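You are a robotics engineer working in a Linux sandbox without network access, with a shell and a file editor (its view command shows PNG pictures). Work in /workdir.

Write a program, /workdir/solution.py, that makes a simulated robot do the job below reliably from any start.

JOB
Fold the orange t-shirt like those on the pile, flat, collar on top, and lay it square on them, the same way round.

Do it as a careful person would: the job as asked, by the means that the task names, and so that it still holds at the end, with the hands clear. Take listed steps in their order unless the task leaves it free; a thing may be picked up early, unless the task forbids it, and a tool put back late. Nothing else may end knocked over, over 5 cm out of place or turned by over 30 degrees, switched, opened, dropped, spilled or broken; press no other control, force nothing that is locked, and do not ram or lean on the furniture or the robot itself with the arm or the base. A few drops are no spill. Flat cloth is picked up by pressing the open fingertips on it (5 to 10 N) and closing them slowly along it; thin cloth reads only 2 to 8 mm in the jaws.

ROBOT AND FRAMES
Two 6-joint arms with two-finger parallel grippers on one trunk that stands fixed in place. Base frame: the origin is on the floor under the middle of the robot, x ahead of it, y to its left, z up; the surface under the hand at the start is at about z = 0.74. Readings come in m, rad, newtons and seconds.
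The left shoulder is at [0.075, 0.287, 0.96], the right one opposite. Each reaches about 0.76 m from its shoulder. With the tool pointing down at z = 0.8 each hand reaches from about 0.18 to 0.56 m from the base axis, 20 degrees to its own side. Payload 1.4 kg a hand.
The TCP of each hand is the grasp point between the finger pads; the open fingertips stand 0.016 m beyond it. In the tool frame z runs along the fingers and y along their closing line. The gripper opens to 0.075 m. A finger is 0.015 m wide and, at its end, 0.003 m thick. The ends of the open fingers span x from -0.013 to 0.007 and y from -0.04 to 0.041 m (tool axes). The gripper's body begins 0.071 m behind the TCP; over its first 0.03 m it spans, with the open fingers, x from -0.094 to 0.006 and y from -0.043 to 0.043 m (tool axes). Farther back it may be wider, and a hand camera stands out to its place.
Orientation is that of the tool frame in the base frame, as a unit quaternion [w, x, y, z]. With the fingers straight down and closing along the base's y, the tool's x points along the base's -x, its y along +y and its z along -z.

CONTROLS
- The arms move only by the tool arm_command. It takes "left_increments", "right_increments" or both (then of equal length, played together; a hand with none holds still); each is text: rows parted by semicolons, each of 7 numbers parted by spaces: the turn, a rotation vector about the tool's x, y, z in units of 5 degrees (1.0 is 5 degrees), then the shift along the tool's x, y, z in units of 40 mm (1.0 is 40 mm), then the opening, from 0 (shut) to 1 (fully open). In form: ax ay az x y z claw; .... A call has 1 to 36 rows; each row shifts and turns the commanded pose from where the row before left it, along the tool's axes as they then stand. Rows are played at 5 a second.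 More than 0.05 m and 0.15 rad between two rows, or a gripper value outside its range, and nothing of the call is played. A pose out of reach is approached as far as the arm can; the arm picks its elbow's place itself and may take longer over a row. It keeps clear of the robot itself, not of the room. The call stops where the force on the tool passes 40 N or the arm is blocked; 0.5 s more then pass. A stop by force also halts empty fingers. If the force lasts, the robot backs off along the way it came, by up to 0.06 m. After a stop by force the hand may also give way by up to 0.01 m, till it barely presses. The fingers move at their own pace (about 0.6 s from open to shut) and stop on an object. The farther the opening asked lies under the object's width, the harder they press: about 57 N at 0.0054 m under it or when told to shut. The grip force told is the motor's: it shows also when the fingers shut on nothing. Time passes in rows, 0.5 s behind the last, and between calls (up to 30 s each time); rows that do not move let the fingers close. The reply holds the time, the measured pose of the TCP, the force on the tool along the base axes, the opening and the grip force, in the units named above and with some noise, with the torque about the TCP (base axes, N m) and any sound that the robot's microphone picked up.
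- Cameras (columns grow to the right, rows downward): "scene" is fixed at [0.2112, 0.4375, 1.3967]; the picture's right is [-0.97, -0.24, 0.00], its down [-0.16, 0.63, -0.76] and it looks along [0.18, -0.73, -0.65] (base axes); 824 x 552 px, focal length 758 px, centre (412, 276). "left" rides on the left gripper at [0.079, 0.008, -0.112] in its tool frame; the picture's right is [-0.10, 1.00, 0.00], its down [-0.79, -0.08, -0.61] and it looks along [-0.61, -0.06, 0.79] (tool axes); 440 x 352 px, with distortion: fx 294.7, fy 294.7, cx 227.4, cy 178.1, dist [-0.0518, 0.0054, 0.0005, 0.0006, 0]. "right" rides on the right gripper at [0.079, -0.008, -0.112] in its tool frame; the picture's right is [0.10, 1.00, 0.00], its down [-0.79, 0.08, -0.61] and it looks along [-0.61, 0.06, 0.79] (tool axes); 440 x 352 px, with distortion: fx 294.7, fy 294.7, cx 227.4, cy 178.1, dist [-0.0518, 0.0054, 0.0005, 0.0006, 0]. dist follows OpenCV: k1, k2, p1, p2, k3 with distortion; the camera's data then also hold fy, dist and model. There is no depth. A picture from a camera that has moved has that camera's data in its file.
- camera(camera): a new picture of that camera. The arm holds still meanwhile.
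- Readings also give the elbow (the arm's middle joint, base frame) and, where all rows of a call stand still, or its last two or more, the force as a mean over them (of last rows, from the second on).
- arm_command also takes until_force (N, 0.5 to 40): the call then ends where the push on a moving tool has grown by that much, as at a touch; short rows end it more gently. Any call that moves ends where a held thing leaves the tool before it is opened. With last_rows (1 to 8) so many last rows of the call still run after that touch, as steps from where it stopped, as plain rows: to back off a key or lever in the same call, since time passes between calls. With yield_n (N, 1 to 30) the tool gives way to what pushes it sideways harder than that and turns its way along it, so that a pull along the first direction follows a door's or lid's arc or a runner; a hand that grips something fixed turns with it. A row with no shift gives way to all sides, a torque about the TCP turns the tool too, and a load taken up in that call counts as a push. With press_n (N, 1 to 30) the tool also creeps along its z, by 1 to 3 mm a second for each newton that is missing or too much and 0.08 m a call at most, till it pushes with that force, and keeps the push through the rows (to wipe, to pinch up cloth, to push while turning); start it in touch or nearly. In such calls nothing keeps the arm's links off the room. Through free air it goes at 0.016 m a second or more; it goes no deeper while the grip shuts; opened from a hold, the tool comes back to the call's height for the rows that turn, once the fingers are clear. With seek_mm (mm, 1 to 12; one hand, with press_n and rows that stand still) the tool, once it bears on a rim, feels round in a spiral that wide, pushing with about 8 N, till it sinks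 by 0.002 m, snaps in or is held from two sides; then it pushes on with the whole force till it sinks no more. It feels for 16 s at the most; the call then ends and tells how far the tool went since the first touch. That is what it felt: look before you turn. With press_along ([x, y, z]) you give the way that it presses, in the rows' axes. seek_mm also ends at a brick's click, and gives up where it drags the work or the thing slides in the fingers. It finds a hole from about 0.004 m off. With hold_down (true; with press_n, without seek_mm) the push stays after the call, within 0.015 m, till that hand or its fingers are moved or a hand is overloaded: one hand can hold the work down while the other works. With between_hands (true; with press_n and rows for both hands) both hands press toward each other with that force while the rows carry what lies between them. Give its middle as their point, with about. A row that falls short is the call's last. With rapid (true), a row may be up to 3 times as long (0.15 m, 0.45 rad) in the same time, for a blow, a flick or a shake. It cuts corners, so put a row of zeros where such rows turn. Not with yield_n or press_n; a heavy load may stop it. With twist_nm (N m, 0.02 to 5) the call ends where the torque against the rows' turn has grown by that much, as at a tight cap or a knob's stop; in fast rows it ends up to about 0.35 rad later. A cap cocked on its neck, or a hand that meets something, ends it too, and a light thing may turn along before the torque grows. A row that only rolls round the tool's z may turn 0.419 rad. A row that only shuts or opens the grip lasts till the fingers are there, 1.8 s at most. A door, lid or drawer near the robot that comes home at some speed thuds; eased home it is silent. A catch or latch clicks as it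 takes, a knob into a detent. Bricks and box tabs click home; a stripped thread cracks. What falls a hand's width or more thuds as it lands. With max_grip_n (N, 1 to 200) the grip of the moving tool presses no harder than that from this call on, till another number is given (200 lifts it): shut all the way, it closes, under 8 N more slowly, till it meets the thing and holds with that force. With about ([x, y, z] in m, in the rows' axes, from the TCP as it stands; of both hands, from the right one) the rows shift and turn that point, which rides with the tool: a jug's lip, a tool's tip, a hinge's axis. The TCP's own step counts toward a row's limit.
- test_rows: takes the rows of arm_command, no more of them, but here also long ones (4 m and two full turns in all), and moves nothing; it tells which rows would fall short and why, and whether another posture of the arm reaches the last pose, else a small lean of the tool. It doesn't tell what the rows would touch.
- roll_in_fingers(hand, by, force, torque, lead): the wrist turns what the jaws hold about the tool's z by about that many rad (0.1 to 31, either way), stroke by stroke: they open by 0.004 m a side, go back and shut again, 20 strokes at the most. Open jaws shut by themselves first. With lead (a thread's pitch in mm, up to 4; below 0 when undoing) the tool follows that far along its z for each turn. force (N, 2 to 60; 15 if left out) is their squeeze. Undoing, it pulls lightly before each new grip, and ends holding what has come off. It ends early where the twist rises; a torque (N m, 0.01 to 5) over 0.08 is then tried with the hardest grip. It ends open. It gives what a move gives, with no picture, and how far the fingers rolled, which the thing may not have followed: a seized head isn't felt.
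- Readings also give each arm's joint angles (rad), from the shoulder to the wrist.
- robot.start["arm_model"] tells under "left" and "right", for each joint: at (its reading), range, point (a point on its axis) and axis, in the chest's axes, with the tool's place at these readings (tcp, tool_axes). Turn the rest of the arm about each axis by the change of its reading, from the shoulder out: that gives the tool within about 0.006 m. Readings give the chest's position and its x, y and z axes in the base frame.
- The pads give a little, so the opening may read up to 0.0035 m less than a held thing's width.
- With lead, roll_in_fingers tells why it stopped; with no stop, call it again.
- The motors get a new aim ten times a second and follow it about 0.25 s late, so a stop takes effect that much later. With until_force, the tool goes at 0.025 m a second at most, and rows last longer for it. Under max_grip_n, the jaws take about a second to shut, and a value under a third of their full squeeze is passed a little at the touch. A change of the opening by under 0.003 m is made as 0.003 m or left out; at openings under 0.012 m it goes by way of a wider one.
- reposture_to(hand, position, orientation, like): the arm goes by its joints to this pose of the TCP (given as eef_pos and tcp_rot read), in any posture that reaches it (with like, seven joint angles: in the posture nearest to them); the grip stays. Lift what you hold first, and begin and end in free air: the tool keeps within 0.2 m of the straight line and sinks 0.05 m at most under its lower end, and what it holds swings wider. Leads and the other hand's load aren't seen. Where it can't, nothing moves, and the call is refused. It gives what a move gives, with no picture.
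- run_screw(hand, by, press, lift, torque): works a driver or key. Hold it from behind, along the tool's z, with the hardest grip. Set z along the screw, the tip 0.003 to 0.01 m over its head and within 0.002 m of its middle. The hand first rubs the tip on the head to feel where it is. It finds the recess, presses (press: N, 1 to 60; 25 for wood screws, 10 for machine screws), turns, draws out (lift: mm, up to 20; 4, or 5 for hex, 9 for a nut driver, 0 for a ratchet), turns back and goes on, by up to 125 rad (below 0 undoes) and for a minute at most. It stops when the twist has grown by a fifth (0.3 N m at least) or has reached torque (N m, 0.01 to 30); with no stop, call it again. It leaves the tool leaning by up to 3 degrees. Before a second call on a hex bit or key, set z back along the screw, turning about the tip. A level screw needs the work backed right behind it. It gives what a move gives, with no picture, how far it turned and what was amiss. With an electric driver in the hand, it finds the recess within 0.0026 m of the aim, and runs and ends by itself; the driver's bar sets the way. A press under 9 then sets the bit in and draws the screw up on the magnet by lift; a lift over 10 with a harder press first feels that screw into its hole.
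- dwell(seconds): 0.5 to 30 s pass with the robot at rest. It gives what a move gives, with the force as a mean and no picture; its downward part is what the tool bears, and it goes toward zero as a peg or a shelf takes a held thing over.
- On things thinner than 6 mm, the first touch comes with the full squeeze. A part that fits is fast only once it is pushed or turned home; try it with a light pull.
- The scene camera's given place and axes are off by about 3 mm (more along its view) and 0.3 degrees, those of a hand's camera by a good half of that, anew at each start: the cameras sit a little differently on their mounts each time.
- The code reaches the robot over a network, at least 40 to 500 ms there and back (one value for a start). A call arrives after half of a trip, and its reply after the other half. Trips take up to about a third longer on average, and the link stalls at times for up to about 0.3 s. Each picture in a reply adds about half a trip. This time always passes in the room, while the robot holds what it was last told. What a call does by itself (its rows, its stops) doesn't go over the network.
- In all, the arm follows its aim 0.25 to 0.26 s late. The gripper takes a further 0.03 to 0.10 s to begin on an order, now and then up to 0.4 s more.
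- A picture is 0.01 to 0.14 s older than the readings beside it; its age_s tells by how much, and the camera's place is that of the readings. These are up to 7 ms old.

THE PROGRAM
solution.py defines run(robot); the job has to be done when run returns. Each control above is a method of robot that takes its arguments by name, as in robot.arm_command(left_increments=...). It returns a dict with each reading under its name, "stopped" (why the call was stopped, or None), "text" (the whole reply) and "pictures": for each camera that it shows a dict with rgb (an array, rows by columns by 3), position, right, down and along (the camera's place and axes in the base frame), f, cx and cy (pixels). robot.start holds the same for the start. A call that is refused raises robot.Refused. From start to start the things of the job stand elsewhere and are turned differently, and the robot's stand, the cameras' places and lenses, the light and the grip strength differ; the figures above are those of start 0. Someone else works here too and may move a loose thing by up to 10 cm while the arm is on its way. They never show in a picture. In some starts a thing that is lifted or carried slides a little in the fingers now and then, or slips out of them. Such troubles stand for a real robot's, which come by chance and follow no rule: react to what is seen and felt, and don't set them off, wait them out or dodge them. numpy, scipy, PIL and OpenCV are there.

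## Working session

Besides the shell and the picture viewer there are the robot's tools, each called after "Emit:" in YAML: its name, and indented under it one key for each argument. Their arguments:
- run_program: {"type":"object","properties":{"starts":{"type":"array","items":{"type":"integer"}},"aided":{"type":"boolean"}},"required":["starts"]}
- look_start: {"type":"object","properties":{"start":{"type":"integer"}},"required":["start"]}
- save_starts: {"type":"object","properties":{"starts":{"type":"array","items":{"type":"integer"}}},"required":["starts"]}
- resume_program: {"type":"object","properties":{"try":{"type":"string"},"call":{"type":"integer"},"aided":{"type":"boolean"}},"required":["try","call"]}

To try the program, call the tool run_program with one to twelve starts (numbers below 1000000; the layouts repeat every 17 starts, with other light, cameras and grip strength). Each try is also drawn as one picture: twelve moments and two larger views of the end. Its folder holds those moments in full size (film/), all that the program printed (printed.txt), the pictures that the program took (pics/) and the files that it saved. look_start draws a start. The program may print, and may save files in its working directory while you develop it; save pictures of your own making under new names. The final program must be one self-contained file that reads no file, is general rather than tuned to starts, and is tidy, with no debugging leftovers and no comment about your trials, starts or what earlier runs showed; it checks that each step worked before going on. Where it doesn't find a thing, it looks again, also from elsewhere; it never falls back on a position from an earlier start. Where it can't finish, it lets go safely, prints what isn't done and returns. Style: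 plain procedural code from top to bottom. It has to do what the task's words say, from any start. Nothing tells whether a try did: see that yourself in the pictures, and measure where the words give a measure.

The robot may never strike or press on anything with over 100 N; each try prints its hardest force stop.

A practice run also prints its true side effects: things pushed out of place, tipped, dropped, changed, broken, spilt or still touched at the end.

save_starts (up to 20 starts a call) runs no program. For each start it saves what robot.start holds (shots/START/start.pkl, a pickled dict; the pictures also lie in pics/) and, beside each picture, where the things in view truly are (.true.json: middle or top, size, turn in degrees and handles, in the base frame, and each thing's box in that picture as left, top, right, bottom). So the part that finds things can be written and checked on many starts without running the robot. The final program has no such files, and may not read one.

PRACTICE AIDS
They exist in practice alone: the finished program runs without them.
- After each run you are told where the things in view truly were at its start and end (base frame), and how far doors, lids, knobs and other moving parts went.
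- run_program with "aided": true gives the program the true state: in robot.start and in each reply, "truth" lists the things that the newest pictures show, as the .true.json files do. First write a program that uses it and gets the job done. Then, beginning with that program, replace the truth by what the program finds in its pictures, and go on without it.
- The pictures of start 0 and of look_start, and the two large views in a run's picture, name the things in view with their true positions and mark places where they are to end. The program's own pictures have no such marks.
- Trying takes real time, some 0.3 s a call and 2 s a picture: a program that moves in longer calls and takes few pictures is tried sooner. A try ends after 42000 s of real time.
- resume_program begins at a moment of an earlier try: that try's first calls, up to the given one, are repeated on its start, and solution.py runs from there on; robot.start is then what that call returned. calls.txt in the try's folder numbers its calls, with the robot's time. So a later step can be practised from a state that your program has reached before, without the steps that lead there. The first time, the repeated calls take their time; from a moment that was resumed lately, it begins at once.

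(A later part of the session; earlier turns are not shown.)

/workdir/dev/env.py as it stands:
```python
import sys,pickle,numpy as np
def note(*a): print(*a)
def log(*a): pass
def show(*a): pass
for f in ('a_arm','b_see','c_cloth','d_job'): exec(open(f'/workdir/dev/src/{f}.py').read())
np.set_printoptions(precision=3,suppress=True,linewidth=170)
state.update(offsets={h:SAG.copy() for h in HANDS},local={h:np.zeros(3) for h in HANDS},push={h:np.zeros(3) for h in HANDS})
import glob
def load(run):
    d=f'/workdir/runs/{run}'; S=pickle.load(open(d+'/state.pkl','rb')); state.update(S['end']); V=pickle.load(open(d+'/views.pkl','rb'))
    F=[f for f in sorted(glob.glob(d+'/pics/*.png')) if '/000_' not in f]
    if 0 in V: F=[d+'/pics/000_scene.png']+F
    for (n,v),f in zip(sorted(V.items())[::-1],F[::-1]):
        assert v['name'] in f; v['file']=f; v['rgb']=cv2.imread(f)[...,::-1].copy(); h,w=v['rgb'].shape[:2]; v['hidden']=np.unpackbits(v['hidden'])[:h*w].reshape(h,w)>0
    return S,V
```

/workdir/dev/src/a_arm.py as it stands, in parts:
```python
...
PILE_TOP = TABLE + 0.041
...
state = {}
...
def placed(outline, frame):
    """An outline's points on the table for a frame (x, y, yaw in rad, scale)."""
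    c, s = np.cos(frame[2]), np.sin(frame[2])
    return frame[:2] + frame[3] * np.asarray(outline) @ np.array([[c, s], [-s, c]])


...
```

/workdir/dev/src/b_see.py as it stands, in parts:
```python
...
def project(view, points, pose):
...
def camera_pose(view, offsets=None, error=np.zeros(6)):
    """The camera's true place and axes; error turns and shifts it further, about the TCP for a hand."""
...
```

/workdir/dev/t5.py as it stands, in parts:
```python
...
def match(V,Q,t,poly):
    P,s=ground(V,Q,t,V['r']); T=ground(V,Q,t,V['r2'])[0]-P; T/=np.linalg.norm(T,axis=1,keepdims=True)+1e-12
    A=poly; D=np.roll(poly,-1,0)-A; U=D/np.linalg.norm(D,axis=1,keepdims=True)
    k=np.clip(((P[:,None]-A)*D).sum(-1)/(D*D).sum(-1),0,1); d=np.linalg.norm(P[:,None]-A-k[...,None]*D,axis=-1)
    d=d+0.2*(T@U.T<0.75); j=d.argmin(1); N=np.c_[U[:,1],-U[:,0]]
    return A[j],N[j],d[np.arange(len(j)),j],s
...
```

Emit:
run_program:
  starts: [22,33,34,35,36,40,42,44,46,47,48,49]
  aided: true

```text
start 22: the program ran to its end; ended at 230 s after 102 calls; force stops 0; side effects: none; picture: runs/070_start22/film.png
truly, at the start (base frame, m): orange t-shirt middle [0.437, -0.114, 0.742], its own corners (two of the hem, then the upper outer ends) [[0.185, -0.307, 0.742], [0.17, 0.058, 0.742], [0.552, 0.166, 0.743], [0.575, -0.383, 0.743]], the middle of its top edge [0.661, -0.105, 0.742], 100% lying open; folded blue t-shirt middle [0.362, 0.375, 0.771], turned -90.0 degrees; folded grey t-shirt middle [0.362, 0.376, 0.75], turned -92.0 degrees
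truly, at the end (base frame, m): orange t-shirt middle [0.355, 0.375, 0.794], its own corners (two of the hem, then the upper outer ends) [[0.466, 0.389, 0.794], [0.46, 0.346, 0.791], [0.368, 0.376, 0.786], [0.308, 0.398, 0.788]], the middle of its top edge [0.468, 0.379, 0.789], 28% lying open; folded blue t-shirt middle [0.362, 0.375, 0.771], turned -90.0 degrees; folded grey t-shirt middle [0.362, 0.376, 0.75], turned -92.0 degrees
[67] off shoulders 0.0029 0.0028
[78] off [ -0.051  -0.101 178.464]
[85] off [ 0.012  0.004 11.446]
start blue [0, 0] 0 [[-82, -389, 14], [137, -346, 5], [115, -169, 13], [-114, -194, 18]] sep 41 top 0.778
[93] off gap 0.0064
high blue [0, 0] 0 [[-124, -117, 34], [88, -133, 38], [98, 16, 150], [-98, 45, 154]] sep 43 top 0.948
[100] off pile [-0.002 -0.002 -5.374] [0.219 0.224]
end blue [0, 0] 0 [[-124, -91, 53], [102, -110, 44], [106, 92, 57], [-97, 110, 54]] sep 44 top 0.822

start 33: the program ran to its end; ended at 253 s after 104 calls; force stops 0; side effects: none; picture: runs/070_start33/film.png
truly, at the start (base frame, m): orange t-shirt middle [0.457, -0.112, 0.742], its own corners (two of the hem, then the upper outer ends) [[0.193, -0.289, 0.742], [0.201, 0.075, 0.742], [0.589, 0.159, 0.743], [0.578, -0.389, 0.742]], the middle of its top edge [0.681, -0.117, 0.742], 100% lying open; folded blue t-shirt middle [0.356, 0.334, 0.771], turned -98.0 degrees; folded grey t-shirt middle [0.357, 0.328, 0.75], turned -100.0 degrees
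truly, at the end (base frame, m): orange t-shirt middle [0.348, 0.334, 0.796], its own corners (two of the hem, then the upper outer ends) [[0.47, 0.356, 0.795], [0.407, 0.242, 0.787], [0.401, 0.326, 0.801], [0.348, 0.312, 0.79]], the middle of its top edge [0.449, 0.323, 0.797], 26% lying open; folded blue t-shirt middle [0.353, 0.358, 0.771], turned -96.0 degrees; folded grey t-shirt middle [0.357, 0.328, 0.75], turned -100.0 degrees
[69] off shoulders 0.0035 0.0035
[80] off [   0.025   -0.048 -171.66 ]
[87] off [ 0.016 -0.008 -0.075]
start blue [0, 0] 0 [[-95, -385, 17], [141, -359, 6], [136, -185, 12], [-104, -185, 8]] sep 16 top 0.774
[95] off gap 0.0081
high blue [-6, 23] 2 [[-115, -106, 30], [78, -112, 35], [72, 40, 160], [-77, 60, 132]] sep 128 top 0.959
[102] off pile [-0.001 -0.001 -0.962] [0.216 0.212]
end blue [-6, 23] 2 [[-114, -98, 55], [105, -90, 27], [98, 101, 43], [-90, 101, 62]] sep 130 top 0.835

start 34: the program ran to its end; ended at 210 s after 102 calls; force stops 0; side effects: none; picture: runs/070_start34/film.png
truly, at the start (base frame, m): orange t-shirt middle [0.457, -0.049, 0.742], its own corners (two of the hem, then the upper outer ends) [[0.19, -0.221, 0.742], [0.205, 0.144, 0.742], [0.594, 0.221, 0.743], [0.573, -0.328, 0.743]], the middle of its top edge [0.681, -0.057, 0.742], 100% lying open; folded blue t-shirt middle [0.383, 0.349, 0.771], turned -95.0 degrees; folded grey t-shirt middle [0.383, 0.346, 0.75], turned -96.0 degrees
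truly, at the end (base frame, m): orange t-shirt middle [0.382, 0.35, 0.796], its own corners (two of the hem, then the upper outer ends) [[0.493, 0.374, 0.792], [0.494, 0.316, 0.787], [0.434, 0.346, 0.792], [0.39, 0.332, 0.79]], the middle of its top edge [0.486, 0.361, 0.789], 26% lying open; folded blue t-shirt middle [0.383, 0.349, 0.771], turned -95.0 degrees; folded grey t-shirt middle [0.383, 0.346, 0.75], turned -96.0 degrees
[66] off shoulders 0.004 0.0036
[77] off [  -0.027   -0.075 -175.252]
[84] off [ 0.009 -0.012 -1.306]
start blue [0, 0] 0 [[-100, -379, 6], [126, -366, 4], [129, -193, 11], [-99, -179, 14]] sep 24 top 0.779
[93] off gap 0.0076
high blue [0, 0] 0 [[-106, -117, 39], [102, -116, 41], [87, 27, 159], [-96, 45, 145]] sep 70 top 0.957
[100] off pile [0.002 0.001 0.389] [0.215 0.218]
end blue [0, 0] 0 [[-102, -99, 44], [96, -114, 34], [101, 95, 43], [-99, 103, 58]] sep 58 top 0.83

start 35: the program ran to its end; ended at 286 s after 112 calls; force stops 0; side effects: none; picture: runs/070_start35/film.png
truly, at the start (base frame, m): orange t-shirt middle [0.442, -0.038, 0.742], its own corners (two of the hem, then the upper outer ends) [[0.187, -0.227, 0.742], [0.178, 0.138, 0.742], [0.562, 0.24, 0.743], [0.576, -0.309, 0.743]], the middle of its top edge [0.666, -0.032, 0.742], 100% lying open; folded blue t-shirt middle [0.422, 0.395, 0.771], turned -94.0 degrees; folded grey t-shirt middle [0.422, 0.392, 0.75], turned -96.0 degrees
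truly, at the end (base frame, m): orange t-shirt middle [0.414, 0.396, 0.795], its own corners (two of the hem, then the upper outer ends) [[0.529, 0.409, 0.794], [0.535, 0.373, 0.797], [0.463, 0.433, 0.798], [0.414, 0.372, 0.79]], the middle of its top edge [0.52, 0.391, 0.791], 25% lying open; folded blue t-shirt middle [0.421, 0.405, 0.771], turned -92.0 degrees; folded grey t-shirt middle [0.422, 0.392, 0.75], turned -96.0 degrees
[77] off shoulders 0.0032 0.0039
[88] off [  -0.052   -0.137 -175.447]
[95] off [-0.    -0.012  0.312]
start blue [0, 0] 0 [[-131, -376, 34], [100, -381, 2], [110, -205, 8], [-129, -187, 8]] sep 22 top 0.78
[103] off gap 0.0074
high blue [-2, 10] 2 [[-117, -122, 50], [107, -105, 28], [90, 16, 144], [-94, 48, 138]] sep 39 top 0.948
[110] off pile [-0.002  0.001 -1.372] [0.219 0.203]
end blue [-2, 10] 2 [[-116, -92, 55], [107, -100, 25], [85, 104, 69], [-97, 98, 50]] sep 37 top 0.827

start 36: the program ran to its end; ended at 227 s after 101 calls; force stops 0; side effects: none; picture: runs/070_start36/film.png
truly, at the start (base frame, m): orange t-shirt middle [0.436, -0.041, 0.742], its own corners (two of the hem, then the upper outer ends) [[0.176, -0.223, 0.742], [0.177, 0.142, 0.743], [0.563, 0.233, 0.743], [0.562, -0.316, 0.743]], the middle of its top edge [0.66, -0.042, 0.742], 100% lying open; folded blue t-shirt middle [0.388, 0.411, 0.771], turned -61.0 degrees; folded grey t-shirt middle [0.388, 0.412, 0.75], turned -63.0 degrees
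truly, at the end (base frame, m): orange t-shirt middle [0.378, 0.4, 0.795], its own corners (two of the hem, then the upper outer ends) [[0.455, 0.493, 0.792], [0.49, 0.437, 0.792], [0.39, 0.467, 0.798], [0.368, 0.379, 0.794]], the middle of its top edge [0.465, 0.462, 0.789], 25% lying open; folded blue t-shirt middle [0.373, 0.426, 0.771], turned -59.0 degrees
[66] off shoulders 0.0032 0.0027
[77] off [ -0.263  -0.049 146.377]
[84] off [ 0.002  0.006 -1.676]
start blue [0, 0] 0 [[-129, -364, 9], [112, -361, 4], [114, -182, 5], [-122, -173, 10]] sep 33 top 0.776
[92] off gap 0.0072
high blue [-6, 20] 2 [[-123, -117, 28], [103, -107, 19], [85, 19, 137], [-90, 52, 115]] sep 62 top 0.937
[99] off pile [-0.009 -0.004  2.885] [0.223 0.198]
end blue [-6, 20] 2 [[-122, -104, 58], [103, -104, 25], [95, 91, 51], [-103, 87, 48]] sep 66 top 0.826

start 40: the program ran to its end; ended at 247 s after 102 calls; force stops 0; side effects: none; picture: runs/070_start40/film.png
truly, at the start (base frame, m): orange t-shirt middle [0.501, -0.103, 0.742], its own corners (two of the hem, then the upper outer ends) [[0.242, -0.287, 0.742], [0.24, 0.078, 0.743], [0.626, 0.172, 0.743], [0.629, -0.377, 0.743]], the middle of its top edge [0.725, -0.102, 0.742], 100% lying open; folded blue t-shirt middle [0.526, 0.375, 0.771], turned -115.0 degrees; folded grey t-shirt middle [0.527, 0.379, 0.75], turned -116.0 degrees
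truly, at the end (base frame, m): orange t-shirt middle [0.522, 0.379, 0.796], its own corners (two of the hem, then the upper outer ends) [[0.636, 0.341, 0.789], [0.622, 0.319, 0.791], [0.571, 0.394, 0.794], [0.498, 0.345, 0.79]], the middle of its top edge [0.622, 0.342, 0.797], 24% lying open; folded blue t-shirt middle [0.526, 0.375, 0.771], turned -115.0 degrees; folded grey t-shirt middle [0.527, 0.379, 0.75], turned -116.0 degrees
[67] off shoulders 0.0031 0.0026
[78] off [  -0.007   -0.127 -154.625]
[85] off [-0.005 -0.001 -1.067]
start blue [0, 0] 0 [[-108, -372, 7], [115, -362, 8], [114, -194, 13], [-111, -194, 21]] sep 20 top 0.777
[93] off gap 0.007
high blue [0, 0] 0 [[-107, -112, 58], [115, -111, 40], [90, 30, 148], [-85, 35, 140]] sep 35 top 0.94
[100] off pile [-0.003  0.004  0.378] [0.22  0.193]
end blue [0, 0] 0 [[-105, -93, 47], [120, -86, 48], [94, 96, 76], [-106, 85, 54]] sep 26 top 0.829

start 42: the program ran to its end; ended at 239 s after 109 calls; force stops 0; side effects: none; picture: runs/070_start42/film.png
truly, at the start (base frame, m): orange t-shirt middle [0.452, -0.016, 0.742], its own corners (two of the hem, then the upper outer ends) [[0.175, -0.171, 0.742], [0.212, 0.192, 0.742], [0.606, 0.244, 0.742], [0.55, -0.302, 0.742]], the middle of its top edge [0.675, -0.039, 0.742], 100% lying open; folded blue t-shirt middle [0.303, 0.45, 0.771], turned -76.0 degrees; folded grey t-shirt middle [0.306, 0.457, 0.75], turned -77.0 degrees
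truly, at the end (base frame, m): orange t-shirt middle [0.291, 0.455, 0.795], its own corners (two of the hem, then the upper outer ends) [[0.388, 0.504, 0.791], [0.399, 0.474, 0.792], [0.303, 0.499, 0.799], [0.317, 0.426, 0.79]], the middle of its top edge [0.393, 0.495, 0.791], 25% lying open; folded blue t-shirt middle [0.303, 0.451, 0.771], turned -76.0 degrees
[66] off shoulders 0.0017 0.003
[77] off [ -0.096  -0.169 160.063]
[84] off [ 0.018 -0.007 13.23 ]
[91] off [ 0.006 -0.006  1.539]
start blue [0, 0] 0 [[-108, -378, 24], [119, -362, 8], [115, -183, 7], [-121, -191, 9]] sep 28 top 0.775
[100] off gap 0.0063
high blue [0, 1] 0 [[-114, -119, 53], [109, -84, 54], [88, 34, 138], [-97, 57, 128]] sep 38 top 0.949
[107] off pile [-0.006  0.008  1.858] [0.219 0.209]
end blue [0, 1] 0 [[-115, -93, 66], [109, -83, 54], [83, 117, 58], [-101, 100, 65]] sep 32 top 0.82

start 44: the program ran to its end; ended at 304 s after 149 calls; force stops 0; side effects: none; picture: runs/070_start44/film.png
truly, at the start (base frame, m): orange t-shirt middle [0.523, -0.108, 0.742], its own corners (two of the hem, then the upper outer ends) [[0.249, -0.268, 0.742], [0.279, 0.095, 0.742], [0.672, 0.155, 0.743], [0.627, -0.392, 0.742]], the middle of its top edge [0.746, -0.126, 0.742], 100% lying open; folded blue t-shirt middle [0.535, 0.381, 0.771], turned -108.0 degrees; folded grey t-shirt middle [0.535, 0.38, 0.75], turned -109.0 degrees
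truly, at the end (base frame, m): orange t-shirt middle [0.528, 0.376, 0.796], its own corners (two of the hem, then the upper outer ends) [[0.646, 0.377, 0.793], [0.634, 0.325, 0.786], [0.545, 0.347, 0.795], [0.536, 0.363, 0.789]], the middle of its top edge [0.632, 0.37, 0.803], 26% lying open; folded blue t-shirt middle [0.535, 0.395, 0.771], turned -105.0 degrees; folded grey t-shirt middle [0.535, 0.38, 0.75], turned -109.0 degrees
Trying again: the right hand has no hold of the shirt.
[114] off shoulders 0.0032 0.0034
[125] off [  -0.073   -0.141 -156.179]
[132] off [-0.004 -0.003 -5.882]
start blue [0, 0] 0 [[-121, -356, 19], [109, -360, 5], [113, -206, 12], [-106, -167, 28]] sep 20 top 0.782
[140] off gap 0.0074
high blue [-4, 13] 3 [[-84, -130, 46], [121, -81, 31], [75, 36, 144], [-101, 36, 160]] sep 55 top 0.969
[147] off pile [ 0.001 -0.004  5.758] [0.212 0.225]
end blue [-4, 13] 3 [[-100, -101, 43], [121, -84, 31], [78, 105, 76], [-109, 91, 59]] sep 54 top 0.827

start 46: the program ran to its end; ended at 219 s after 102 calls; force stops 0; side effects: none; picture: runs/070_start46/film.png
truly, at the start (base frame, m): orange t-shirt middle [0.462, -0.022, 0.742], its own corners (two of the hem, then the upper outer ends) [[0.199, -0.2, 0.742], [0.205, 0.164, 0.743], [0.593, 0.25, 0.743], [0.585, -0.299, 0.743]], the middle of its top edge [0.686, -0.026, 0.742], 100% lying open; folded blue t-shirt middle [0.442, 0.472, 0.771], turned -91.0 degrees; folded grey t-shirt middle [0.442, 0.472, 0.75], turned -93.0 degrees
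truly, at the end (base frame, m): orange t-shirt middle [0.426, 0.473, 0.795], its own corners (two of the hem, then the upper outer ends) [[0.533, 0.477, 0.792], [0.543, 0.46, 0.797], [0.458, 0.541, 0.796], [0.445, 0.428, 0.79]], the middle of its top edge [0.537, 0.469, 0.798], 24% lying open; folded blue t-shirt middle [0.442, 0.472, 0.771], turned -91.0 degrees; folded grey t-shirt middle [0.442, 0.472, 0.75], turned -93.0 degrees
[67] off shoulders 0.0027 0.0048
[78] off [  -0.111   -0.208 -179.64 ]
[85] off [-0.015 -0.002 -0.788]
start blue [0, 0] 0 [[-134, -374, 15], [95, -371, 12], [98, -203, 12], [-130, -192, 5]] sep 13 top 0.782
[93] off gap 0.0069
high blue [0, 0] 0 [[-120, -114, 47], [105, -103, 43], [87, 34, 113], [-93, 43, 131]] sep 23 top 0.929
[100] off pile [-0.011  0.001 -2.548] [0.219 0.197]
end blue [0, 0] 0 [[-122, -90, 46], [103, -102, 46], [76, 104, 50], [-116, 90, 65]] sep 20 top 0.82

start 47: the program ran to its end; ended at 259 s after 125 calls; force stops 0; side effects: none; picture: runs/070_start47/film.png
truly, at the start (base frame, m): orange t-shirt middle [0.542, -0.135, 0.742], its own corners (two of the hem, then the upper outer ends) [[0.253, -0.266, 0.742], [0.321, 0.093, 0.743], [0.717, 0.111, 0.742], [0.615, -0.428, 0.743]], the middle of its top edge [0.762, -0.177, 0.742], 100% lying open; folded blue t-shirt middle [0.427, 0.36, 0.771], turned -117.0 degrees; folded grey t-shirt middle [0.428, 0.365, 0.75], turned -118.0 degrees
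truly, at the end (base frame, m): orange t-shirt middle [0.419, 0.369, 0.797], its own corners (two of the hem, then the upper outer ends) [[0.513, 0.336, 0.796], [0.498, 0.309, 0.794], [0.458, 0.359, 0.802], [0.412, 0.359, 0.796]], the middle of its top edge [0.514, 0.311, 0.784], 26% lying open; folded blue t-shirt middle [0.427, 0.36, 0.771], turned -117.0 degrees
[90] off shoulders 0.003 0.0028
[101] off [   0.057   -0.079 -154.465]
[108] off [ 0.011 -0.013 -0.785]
start blue [0, 0] 0 [[-49, -385, 23], [154, -394, 17], [161, -197, 2], [-52, -194, 17]] sep 11 top 0.78
[116] off gap 0.0076
high blue [0, 0] 0 [[-128, -111, 52], [85, -116, 50], [68, 11, 165], [-95, 45, 158]] sep 43 top 0.953
[123] off pile [-0.006  0.002 -7.735] [0.219 0.209]
end blue [0, 0] 0 [[-125, -78, 65], [84, -116, 55], [103, 97, 59], [-95, 111, 58]] sep 31 top 0.831

start 48: the program ran to its end; ended at 225 s after 102 calls; force stops 0; side effects: none; picture: runs/070_start48/film.png
truly, at the start (base frame, m): orange t-shirt middle [0.443, -0.125, 0.742], its own corners (two of the hem, then the upper outer ends) [[0.194, -0.322, 0.742], [0.173, 0.043, 0.743], [0.554, 0.157, 0.743], [0.585, -0.391, 0.743]], the middle of its top edge [0.667, -0.112, 0.742], 100% lying open; folded blue t-shirt middle [0.461, 0.351, 0.771], turned -99.0 degrees; folded grey t-shirt middle [0.462, 0.345, 0.75], turned -100.0 degrees
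truly, at the end (base frame, m): orange t-shirt middle [0.458, 0.357, 0.793], its own corners (two of the hem, then the upper outer ends) [[0.579, 0.375, 0.795], [0.574, 0.346, 0.794], [0.501, 0.381, 0.794], [0.439, 0.346, 0.798]], the middle of its top edge [0.553, 0.349, 0.808], 25% lying open; folded blue t-shirt middle [0.455, 0.399, 0.771], turned -91.0 degrees; folded grey t-shirt middle [0.462, 0.346, 0.75], turned -100.0 degrees
[67] off shoulders 0.0029 0.0023
[78] off [  -0.083   -0.086 -168.694]
[85] off [-0.016 -0.014 -3.087]
start blue [0, 0] 0 [[-131, -374, 7], [107, -368, 7], [111, -193, 11], [-126, -183, 15]] sep 20 top 0.776
[93] off gap 0.0087
high blue [-13, 46] 8 [[-98, -103, 28], [106, -87, 30], [79, 48, 155], [-94, 52, 141]] sep 46 top 0.947
[100] off pile [0.002 0.004 3.368] [0.223 0.196]
end blue [-13, 46] 8 [[-105, -90, 30], [104, -89, 26], [106, 97, 50], [-111, 93, 48]] sep 29 top 0.82

start 49: the program ran to its end; ended at 243 s after 99 calls; force stops 0; side effects: none; picture: runs/070_start49/film.png
truly, at the start (base frame, m): orange t-shirt middle [0.493, -0.005, 0.742], its own corners (two of the hem, then the upper outer ends) [[0.231, -0.184, 0.742], [0.236, 0.181, 0.743], [0.624, 0.267, 0.743], [0.616, -0.282, 0.743]], the middle of its top edge [0.717, -0.009, 0.742], 100% lying open; folded blue t-shirt middle [0.515, 0.451, 0.771], turned -72.0 degrees; folded grey t-shirt middle [0.517, 0.458, 0.75], turned -74.0 degrees
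truly, at the end (base frame, m): orange t-shirt middle [0.511, 0.452, 0.793], its own corners (two of the hem, then the upper outer ends) [[0.595, 0.54, 0.792], [0.638, 0.481, 0.792], [0.551, 0.485, 0.787], [0.517, 0.446, 0.792]], the middle of its top edge [0.603, 0.5, 0.789], 27% lying open; folded blue t-shirt middle [0.5, 0.472, 0.771], turned -69.0 degrees; folded grey t-shirt middle [0.517, 0.458, 0.75], turned -74.0 degrees
[64] off shoulders 0.0034 0.0035
[75] off [ -0.296  -0.103 161.016]
[82] off [-0.012 -0.001  5.551]
start blue [0, 0] 0 [[-111, -376, 16], [116, -341, 14], [96, -162, 9], [-134, -186, 5]] sep 28 top 0.779
[90] off gap 0.0073
high blue [-8, 25] 3 [[-90, -123, 43], [99, -102, 26], [94, 26, 174], [-96, 52, 129]] sep 77 top 0.956
[97] off pile [0.003 0.001 7.26 ] [0.225 0.217]
end blue [-8, 25] 3 [[-93, -104, 45], [124, -71, 25], [95, 112, 53], [-114, 86, 58]] sep 73 top 0.824
```

```bash
cd /workdir/dev && python3 fin.py /tmp/fin70.png 380 'runs/070*' 2>&1 | tail -3; cat fin.py; cat t27.py
```

```text
    rows=[np.hstack(ims[i:i+cols]) for i in range(0,len(ims),cols)]; W=max(r.shape[1] for r in rows)
                                                                       ~~~^^^^^^^^^^^^^^^^^^^^^^^^^^
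ValueError: max() iterable argument is empty
# fin.py out size runs... : final top views, rectified about the pile, with the true blue (cyan) and grey (white) rectangles
from env import *
import re,glob
out,S=sys.argv[1],int(sys.argv[2]); ims=[]
for d in [k for a in sys.argv[3:] for k in sorted(glob.glob('/workdir/runs/'+a))]:
    run=d.split('/')[-1]; St,V=load(run); state.update(St['end']); T=open(d+'/log.txt').read().split('\n')
    ns=[int(m.group(1)) for l in T for m in [re.match(r"\[(\d+)\] look_at<see_folded",l)] if m]
    if not ns or 'pile' not in state: continue
    v=V[ns[-1]]; f=state['pile']['frame']; h=0.165
    G=placed(np.stack(np.meshgrid(np.linspace(h,-h,S),np.linspace(h,-h,S),indexing='ij'),-1),f)
    pix=project(v,np.concatenate([G,np.full((S,S,1),0.79)],-1),camera_pose(v)).astype('f4'); im=cv2.remap(v['rgb'],pix[...,0],pix[...,1],cv2.INTER_CUBIC)
    im=np.clip(im*(235.0/np.percentile(im,98)),0,255).astype('u1')
    r=np.array([[.122,.1075],[.122,-.1075],[-.122,-.1075],[-.122,.1075]])
    cv2.polylines(im,[np.round((h-r[:,::-1])/2/h*S).astype('i4')],True,(0,255,255),1)
    cv2.putText(im,run,(4,14),0,0.5,(255,255,0),1,cv2.LINE_AA); ims.append(im[...,::-1])
cols=4 if len(ims)>6 else 3
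rows=[np.hstack(ims[i:i+cols]) for i in range(0,len(ims),cols)]; W=max(r.shape[1] for r in rows)
cv2.imwrite(out,np.vstack([np.pad(r,((0,0),(0,W-r.shape[1]),(0,0))) for r in rows]))
# t27.py out size run... : every see_folded view, rectified about the staging place
from env import *
import re
out,S=sys.argv[1],int(sys.argv[2]); ims=[]
for d in [k for a in sys.argv[3:] for k in sorted(glob.glob('/workdir/runs/'+a))]:
    run=d.split('/')[-1]; St,V=load(run); T=open(d+'/log.txt').read().split('\n')
    ns=[int(m.group(1)) for l in T for m in [re.match(r"\[(\d+)\] look_at<see_folded",l)] if m]
    for n in ns[:-1]:
        v=V[n]; f=beside(state['pile'],state['table']); h=0.17
        G=placed(np.stack(np.meshgrid(np.linspace(h,-h,S),np.linspace(h,-h,S),indexing='ij'),-1),f)
        pix=project(v,np.concatenate([G,np.full((S,S,1),0.752)],-1),camera_pose(v)).astype('f4'); im=cv2.remap(v['rgb'],pix[...,0],pix[...,1],cv2.INTER_CUBIC)
        im=np.clip(im*(235.0/np.percentile(im,98)),0,255).astype('u1')
        cv2.putText(im,f'{run} {n}',(4,14),0,0.5,(255,255,0),1,cv2.LINE_AA); ims.append(im[...,::-1])
cols=5; rows=[np.hstack(ims[i:i+cols]) for i in range(0,len(ims),cols)]; W=max(r.shape[1] for r in rows)
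cv2.imwrite(out,np.vstack([np.pad(r,((0,0),(0,W-r.shape[1]),(0,0))) for r in rows]))
```

```bash
cd /workdir/dev && python3 fin.py /tmp/fin70.png 400 '070*' 2>&1 | tail -3; python3 t27.py /tmp/st70.png 320 '070*' | tail -3
```

```text
(no output)
```

View /tmp/fin70.png

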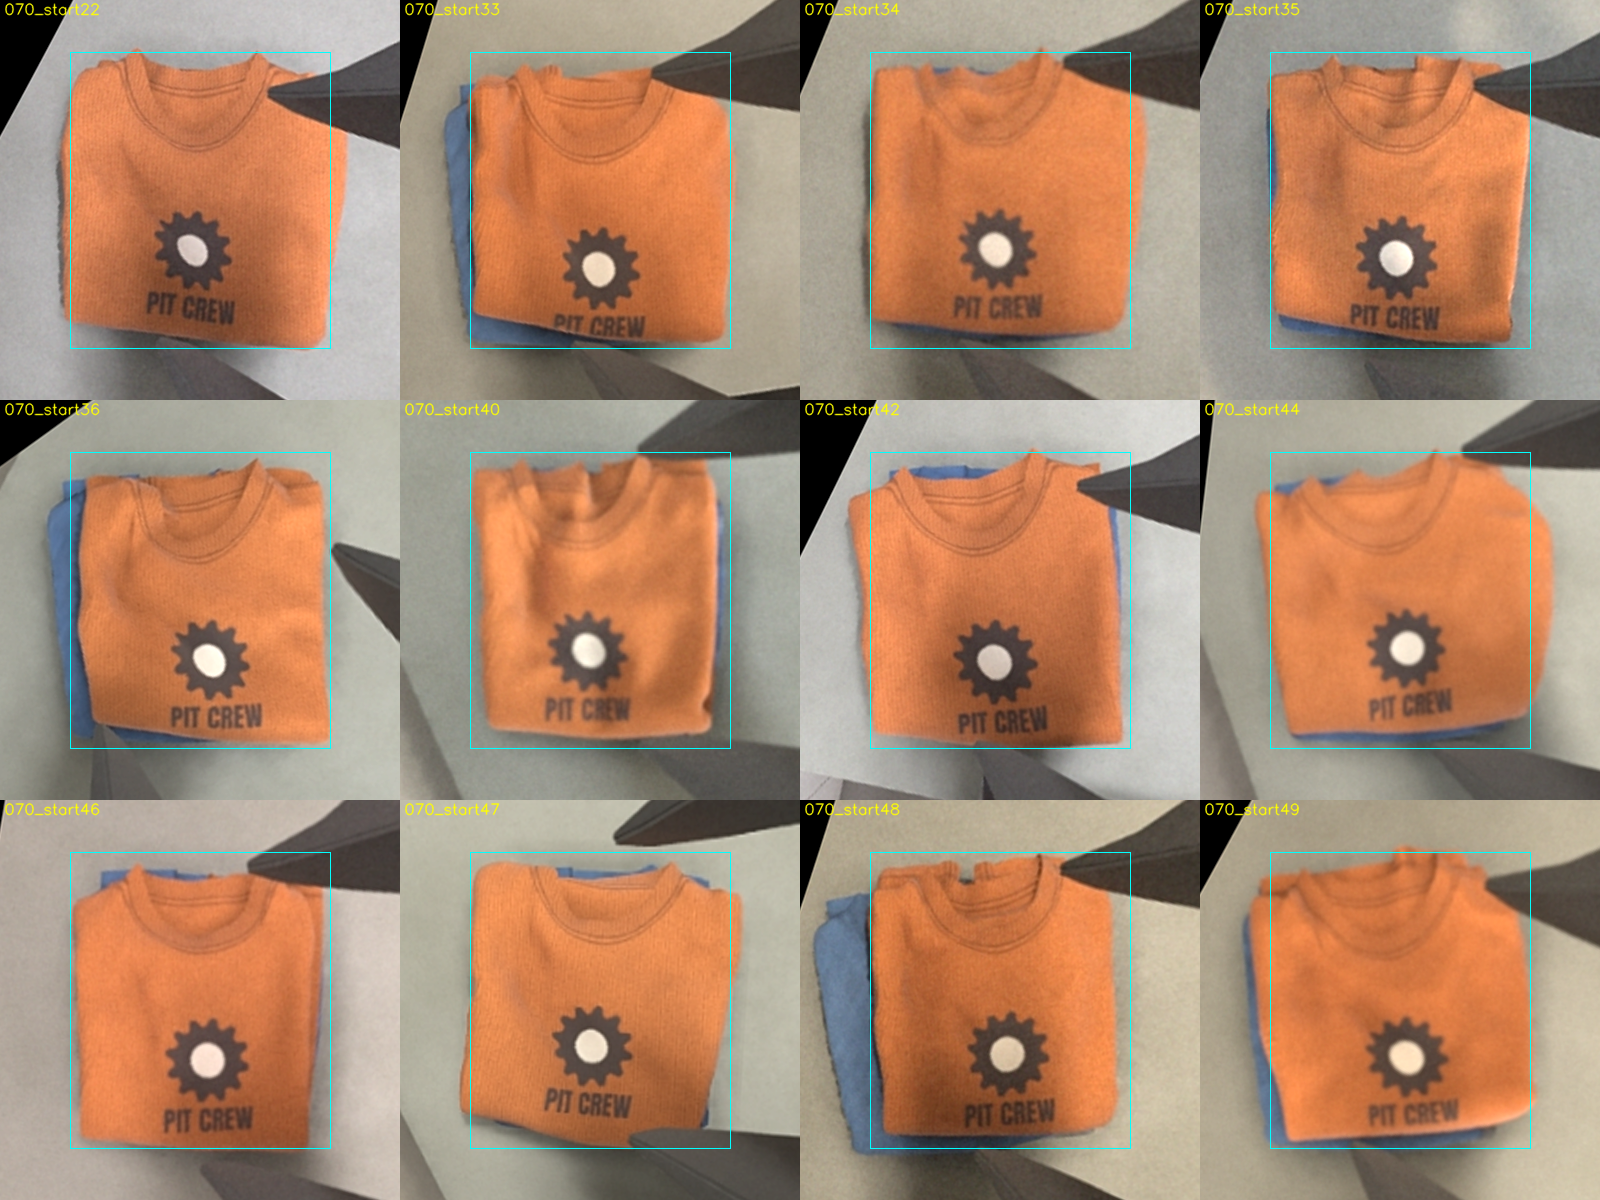

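View /tmp/st70.png

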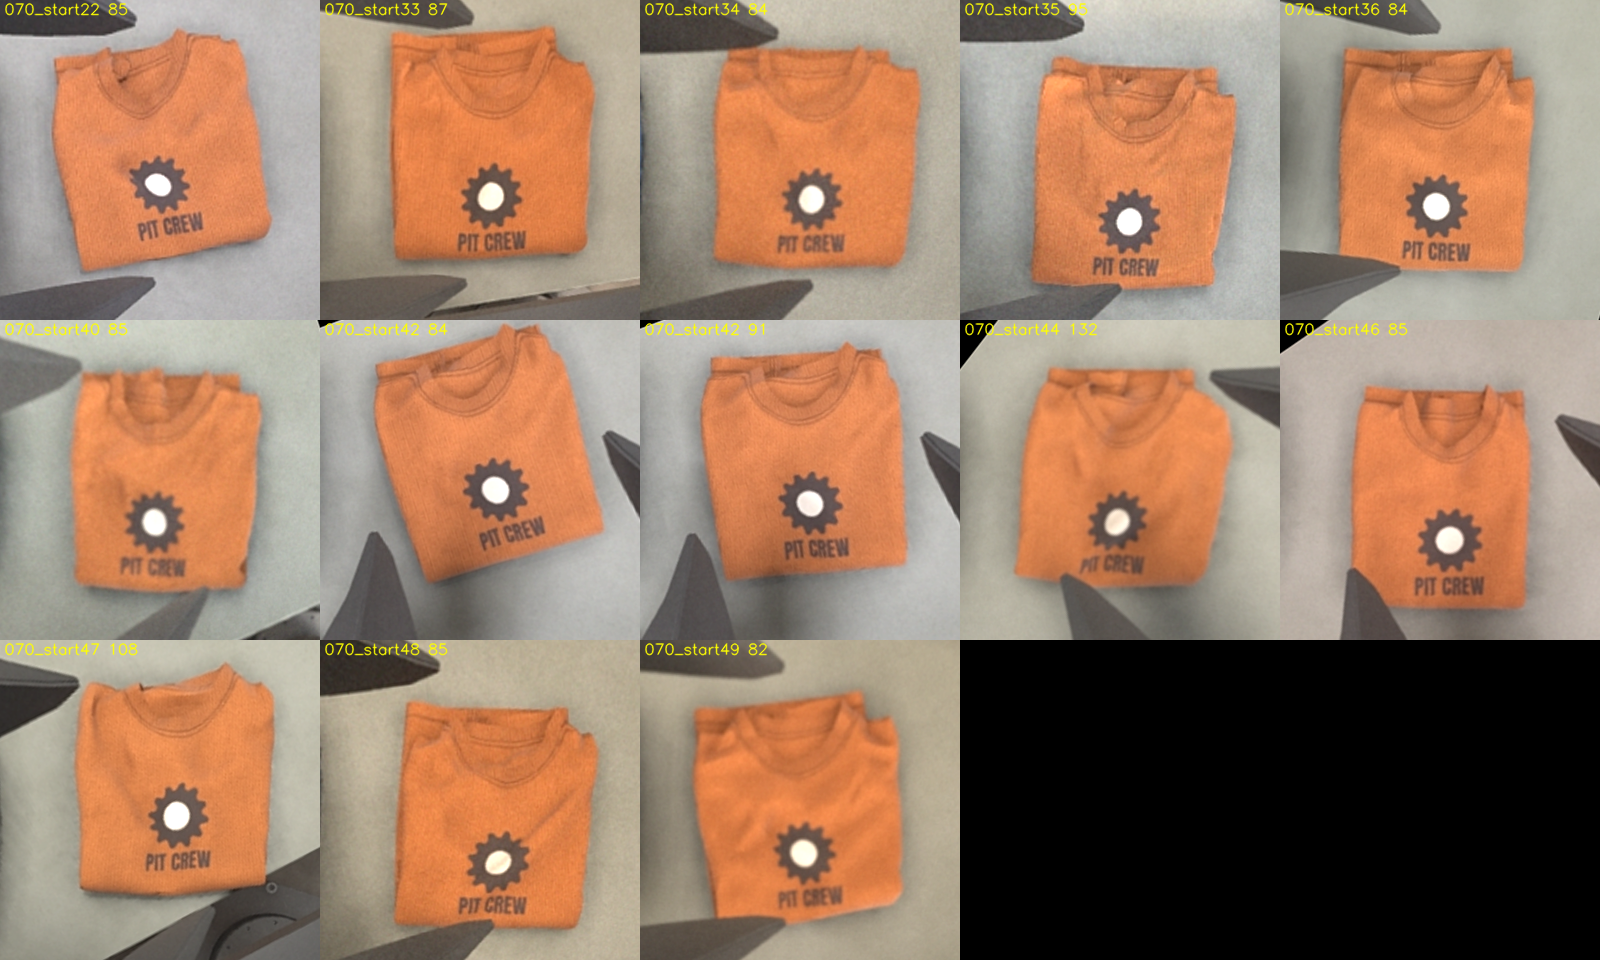

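```bash
cd /workdir/dev && cat env.py mont.py; cat var.sh src/x62.py; ls ../runs/070_start48/pics | tail -8; grep -n "tell\|TELL" ../runs/070_start48/log.txt | cut -c1-150; grep -n "draw_on_pile" ../runs/070_start48/log.txt | cut -c1-210
```

```text
import sys,pickle,numpy as np
def note(*a): print(*a)
def log(*a): pass
def show(*a): pass
for f in ('a_arm','b_see','c_cloth','d_job'): exec(open(f'/workdir/dev/src/{f}.py').read())
np.set_printoptions(precision=3,suppress=True,linewidth=170)
state.update(offsets={h:SAG.copy() for h in HANDS},local={h:np.zeros(3) for h in HANDS},push={h:np.zeros(3) for h in HANDS})
import glob
def load(run):
    d=f'/workdir/runs/{run}'; S=pickle.load(open(d+'/state.pkl','rb')); state.update(S['end']); V=pickle.load(open(d+'/views.pkl','rb'))
    F=[f for f in sorted(glob.glob(d+'/pics/*.png')) if '/000_' not in f]
    if 0 in V: F=[d+'/pics/000_scene.png']+F
    for (n,v),f in zip(sorted(V.items())[::-1],F[::-1]):
        assert v['name'] in f; v['file']=f; v['rgb']=cv2.imread(f)[...,::-1].copy(); h,w=v['rgb'].shape[:2]; v['hidden']=np.unpackbits(v['hidden'])[:h*w].reshape(h,w)>0
    return S,V
import sys,cv2,numpy as np,glob,os
# mont.py out cols height files...
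out,cols,H=sys.argv[1],int(sys.argv[2]),int(sys.argv[3]); ims=[]
for f in sys.argv[4:]:
    im=cv2.imread(f); im=cv2.resize(im,(round(im.shape[1]*H/im.shape[0]),H),interpolation=cv2.INTER_AREA if H<im.shape[0] else cv2.INTER_CUBIC)
    cv2.putText(im,os.path.basename(f)[:-4],(4,16),0,0.55,(0,255,255),1,cv2.LINE_AA); ims.append(im)
rows=[np.hstack(ims[i:i+cols]) for i in range(0,len(ims),cols)]
W=max(r.shape[1] for r in rows)
cv2.imwrite(out,np.vstack([np.pad(r,((0,0),(0,W-r.shape[1]),(0,0))) for r in rows]))
#!/bin/sh
# var.sh exp run call 'python lines'
cd /workdir/dev; ./mk.sh $1 $2 $3; printf '%s\n' "$4" >> /workdir/solution.py; python3 -m py_compile /workdir/solution.py && echo built
def side_pose(frame, d, others, hand='right', z=0.8):
    mount = orthonormal(np.array([[-0.1 * SIDE[hand], 1, 0], [-0.79, -0.08 * SIDE[hand], -0.61],[-0.61, -0.06 * SIDE[hand], 0.79]]).T)
    dd,el,r,roll=(a.ravel() for a in np.meshgrid(np.radians(d+np.degrees(frame[2])+np.arange(-40,41,10)),np.radians(np.arange(10,56,5)),[0.24,0.28,0.32,0.36,0.4],np.radians(np.arange(0,360,15))))
    off=np.c_[np.cos(dd)*np.cos(el),np.sin(dd)*np.cos(el),np.sin(el)]; cam=np.r_[frame[:2],z]+r[:,None]*off; along=-off
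    down=unit(-UP+along*along[:,2:]); down=down*np.cos(roll)[:,None]+np.cross(along,down)*np.sin(roll)[:,None]
    axes=np.stack([np.cross(down,along),down,along],-1)@mount.T; places=cam-axes@np.array([0.079,0.008*SIDE[hand],-0.112])
    f,b=strains(hand,places,axes,OPEN); ang=joints(hand,places,axes)[0]
    good=(f<-0.004).all(1)&(np.abs(ang[:,3:])<[1.42,1.4,1.93]).all(1)&(places[:,0]>0.2)&((b[0][...,2]-b[1]).min(1)>0.8)
    for pose in others: good[good]=overlaps((b[0][good],b[1]),balls_of(OTHER[hand],*pose)).max(-1)<-0.01
    k=np.where(good,-el-1.0*np.abs(wrapped(dd-np.radians(d)-frame[2]))-0.05*np.abs(wrapped(roll))-r,-99).argmax()
    log('side',good.sum(),np.degrees([dd[k],el[k],roll[k]]),r[k]); return places[k],axes[k],OPEN
WAY=[(-0.225,-.005,.16,-25,.012),(-0.21,-.01,.2,-40,.012),(-0.17,-.01,.23,-45,.012),(-0.12,-.01,.24,-45,.012),(-0.09,-.01,.225,-45,.008),(-0.055,-.01,.21,-38,.008),(-0.02,-.01,.195,-28,.008),(0.012,-.008,.17,-15,.008),(0.036,-.006,.143,-5,.008),(0.056,-.004,.115,0,.008),(0.072,-.004,.085,0,.008),(0.083,-.004,.052,0,.005)]
ALONG=0.02; SHOW=(-0.225,-0.21,-0.12,-0.055,0.012,0.056)
def job():
    shirt,pile=state['shirt'],state['pile']
    frame, place = shirt["frame"], pile["frame"]
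    yaw = np.degrees(place[2])
    held = np.array([ALONG, shirt["outline"][1, 1] - 0.052])
    grasp = plan_pinches({"left": (placed(held, frame), np.degrees(frame[2]) - 90)}, OPEN, 2.5)["left"]
    start = within(grasp["spot"], place)
    extra = - 0.22 * within(placed([0, -0.1], frame), place)[0]
    def goal(across, along, height, lean=0, step=0, pitch=0):
        return np.r_[placed([held[0]+along+extra*np.interp(across,[-0.2,-0.14,0,0.06],[0,1,1,0]), across], place), TABLE + height], turn(np.radians(pitch)*heading(yaw-90))@tool(yaw,lean,yaw-90), 0.0
    a=start[0]-held[0]
    lift = [(start[1] - 0.01, a, 0.045), (start[1] - 0.01, a, 0.08), (start[1] + 0.005, a, 0.115, WAY[0][3] / 2)]
    path = plan({"left": [goal(*point) for point in lift + WAY]}, {"left": (4, 1, 1)})["left"]
    print('lean', [np.degrees(np.arcsin(p[1][:, 2] @ np.c_[heading(yaw - 90), heading(yaw)])).round().tolist() for p in path[4::2]])
    side=side_pose(np.r_[placed([0.0,-0.15],place),place[2]],320,path+[pinch_pose(grasp,TABLE)],z=0.86)
    travel(poses_for({"left": goal_over(grasp, 0.11)})|{'right':side})
    move({"left": hover(grasp, 0.05)}); tell('start')
    pinch({"left": grasp}, 0.065 * np.sum((grasp["spot"] - shoulder("left")[:2]) ** 2) - 0.004)
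    move({"left": [pinch_pose(grasp, TABLE + 0.015, 0.0)] + path[:3]}, 0.02); print('gap',gap_of('left'),'half',shirt['outline'][1,1].round(3))
    for k,w in enumerate(WAY):
        move({"left": path[3+k:4+k]}, w[4])
        if w[0] in SHOW: tell((w[0],w[2]),'right')
    tip, axes, _ = goal(*WAY[-1])
    move(plan({"left": [(tip + 0.024 * heading(yaw + 90) + high * UP, axes, 0.052) for high in (0, 0.005, 0.03, 0.08)]}), 0.03)
    shirt = see_folded(pile["seen at"], place[2], pile); note("off", "pile", offset_from(shirt["frame"], pile["frame"]), shirt["outline"][2] * 2); tell('end')
    inspect(place,dirs=(300,))
115_left.json
115_left.png
122_left.json
122_left.png
128_left.json
128_left.png
129_left.json
129_left.png
153:[90] tell<draw_on_pile<attempt camera {'camera': 'left'} w=1206
154:TELL start blue [0, 0] 0 [[-131, -374, 7], [107, -368, 7], [111, -193, 11], [-126, -183, 15]] sep 20 top 0.776
162:[96] tell<draw_on_pile<attempt camera {'camera': 'left'} w=1617
163:TELL high blue [-13, 46] 8 [[-98, -103, 28], [106, -87, 30], [79, 48, 155], [-94, 52, 141]] sep 46 top 0.947
170:[101] tell<lay_on_pile camera {'camera': 'left'} w=1843
171:TELL end blue [-13, 46] 8 [[-105, -90, 30], [104, -89, 26], [106, 97, 50], [-111, 93, 48]] sep 29 top 0.82
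151:[88] travel<draw_on_pile<attempt t=192.2 w=1204 n=14 l tip=[0.436 0.155 0.853] err=[-2.  4.  1.] F=[-4.  2.  0.] gap=0.0751 gf=0
152:[89] draw_on_pile<attempt<lay_on_pile t=193.5 w=1205 n=3 l tip=[0.437 0.155 0.796] err=[-2.  3.  3.] F=[-0. -1.  1.] gap=0.0751 gf=0
153:[90] tell<draw_on_pile<attempt camera {'camera': 'left'} w=1206
155:[91] pinch<draw_on_pile<attempt t=195.4 w=1228 n=4 l tip=[0.435 0.152 0.744] err=[-5.  3.  9.] F=[ 1.  3. 15.] gap=0.0748 gf=0
157:[92] pinch<draw_on_pile<attempt t=197.9 w=1315 n=9 l tip=[0.428 0.124 0.745] err=[-5. 11. 14.] F=[ 1.  5. 22.] gap=0.009 gf=59
158:[93] draw_on_pile<attempt<lay_on_pile t=200.0 w=1389 n=7 l tip=[0.428 0.104 0.819] err=[-2. -2. -2.] F=[ 1. -0. -2.] gap=0.0087 gf=57
160:[94] draw_on_pile<attempt<lay_on_pile t=204.8 w=1523 n=20 l tip=[0.459 0.295 0.889] err=[-2. -4. -5.] F=[ 4. -1. -0.] gap=0.0084 gf=55
161:[95] draw_on_pile<attempt<lay_on_pile t=208.3 w=1611 n=14 l tip=[0.467 0.348 0.911] err=[-2. -2.  1.] F=[-0. -0.  0.] gap=0.0084 gf=55
162:[96] tell<draw_on_pile<attempt camera {'camera': 'left'} w=1617
164:[97] draw_on_pile<attempt<lay_on_pile t=214.5 w=1799 n=26 l tip=[0.483 0.419 0.797] err=[-1. -1.  4.] F=[-0.  0.  1.] gap=0.0081 gf=56
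165:[98] draw_on_pile<attempt<lay_on_pile t=216.2 w=1837 n=5 l tip=[0.492 0.442 0.867] err=[ 4. -1. -5.] F=[ 0.  0. -0.] gap=0.0522 gf=0
```

```bash
cd /workdir/dev && cat > t32.py <<'E'
# t32.py out runs : left views at "high"
from env import *
import re
ims=[]
for d in [k for a in sys.argv[2:] for k in sorted(glob.glob('/workdir/runs/'+a))]:
    run=d.split('/')[-1]; St,V=load(run); T=open(d+'/log.txt').read().split('\n')
    ns=[int(m.group(1)) for l in T for m in [re.match(r"\[(\d+)\] tell<draw_on_pile",l)] if m]
    v=V[ns[-1]]; im=v['rgb'].copy(); p=state['pile']
    pts=np.c_[placed(p['outline'],p['frame']),np.full(6,PILE_TOP)]
    pts=np.vstack([np.linspace(a,b,8) for a,b in zip(pts,np.roll(pts,-1,0))])
    for q in project(v,pts,camera_pose(v)): cv2.circle(im,tuple(np.clip(q,-999,999).astype(int).tolist()),2,(0,255,255),-1)
    cv2.putText(im,run,(4,14),0,0.5,(255,255,0),1,cv2.LINE_AA); ims.append(im[...,::-1])
cols=4; rows=[np.hstack(ims[i:i+cols]) for i in range(0,len(ims),cols)]; W=max(r.shape[1] for r in rows)
cv2.imwrite(sys.argv[1],np.vstack([np.pad(r,((0,0),(0,W-r.shape[1]),(0,0))) for r in rows]))
E
python3 t32.py /tmp/high.png '070*'
```

```text
(no output)
```

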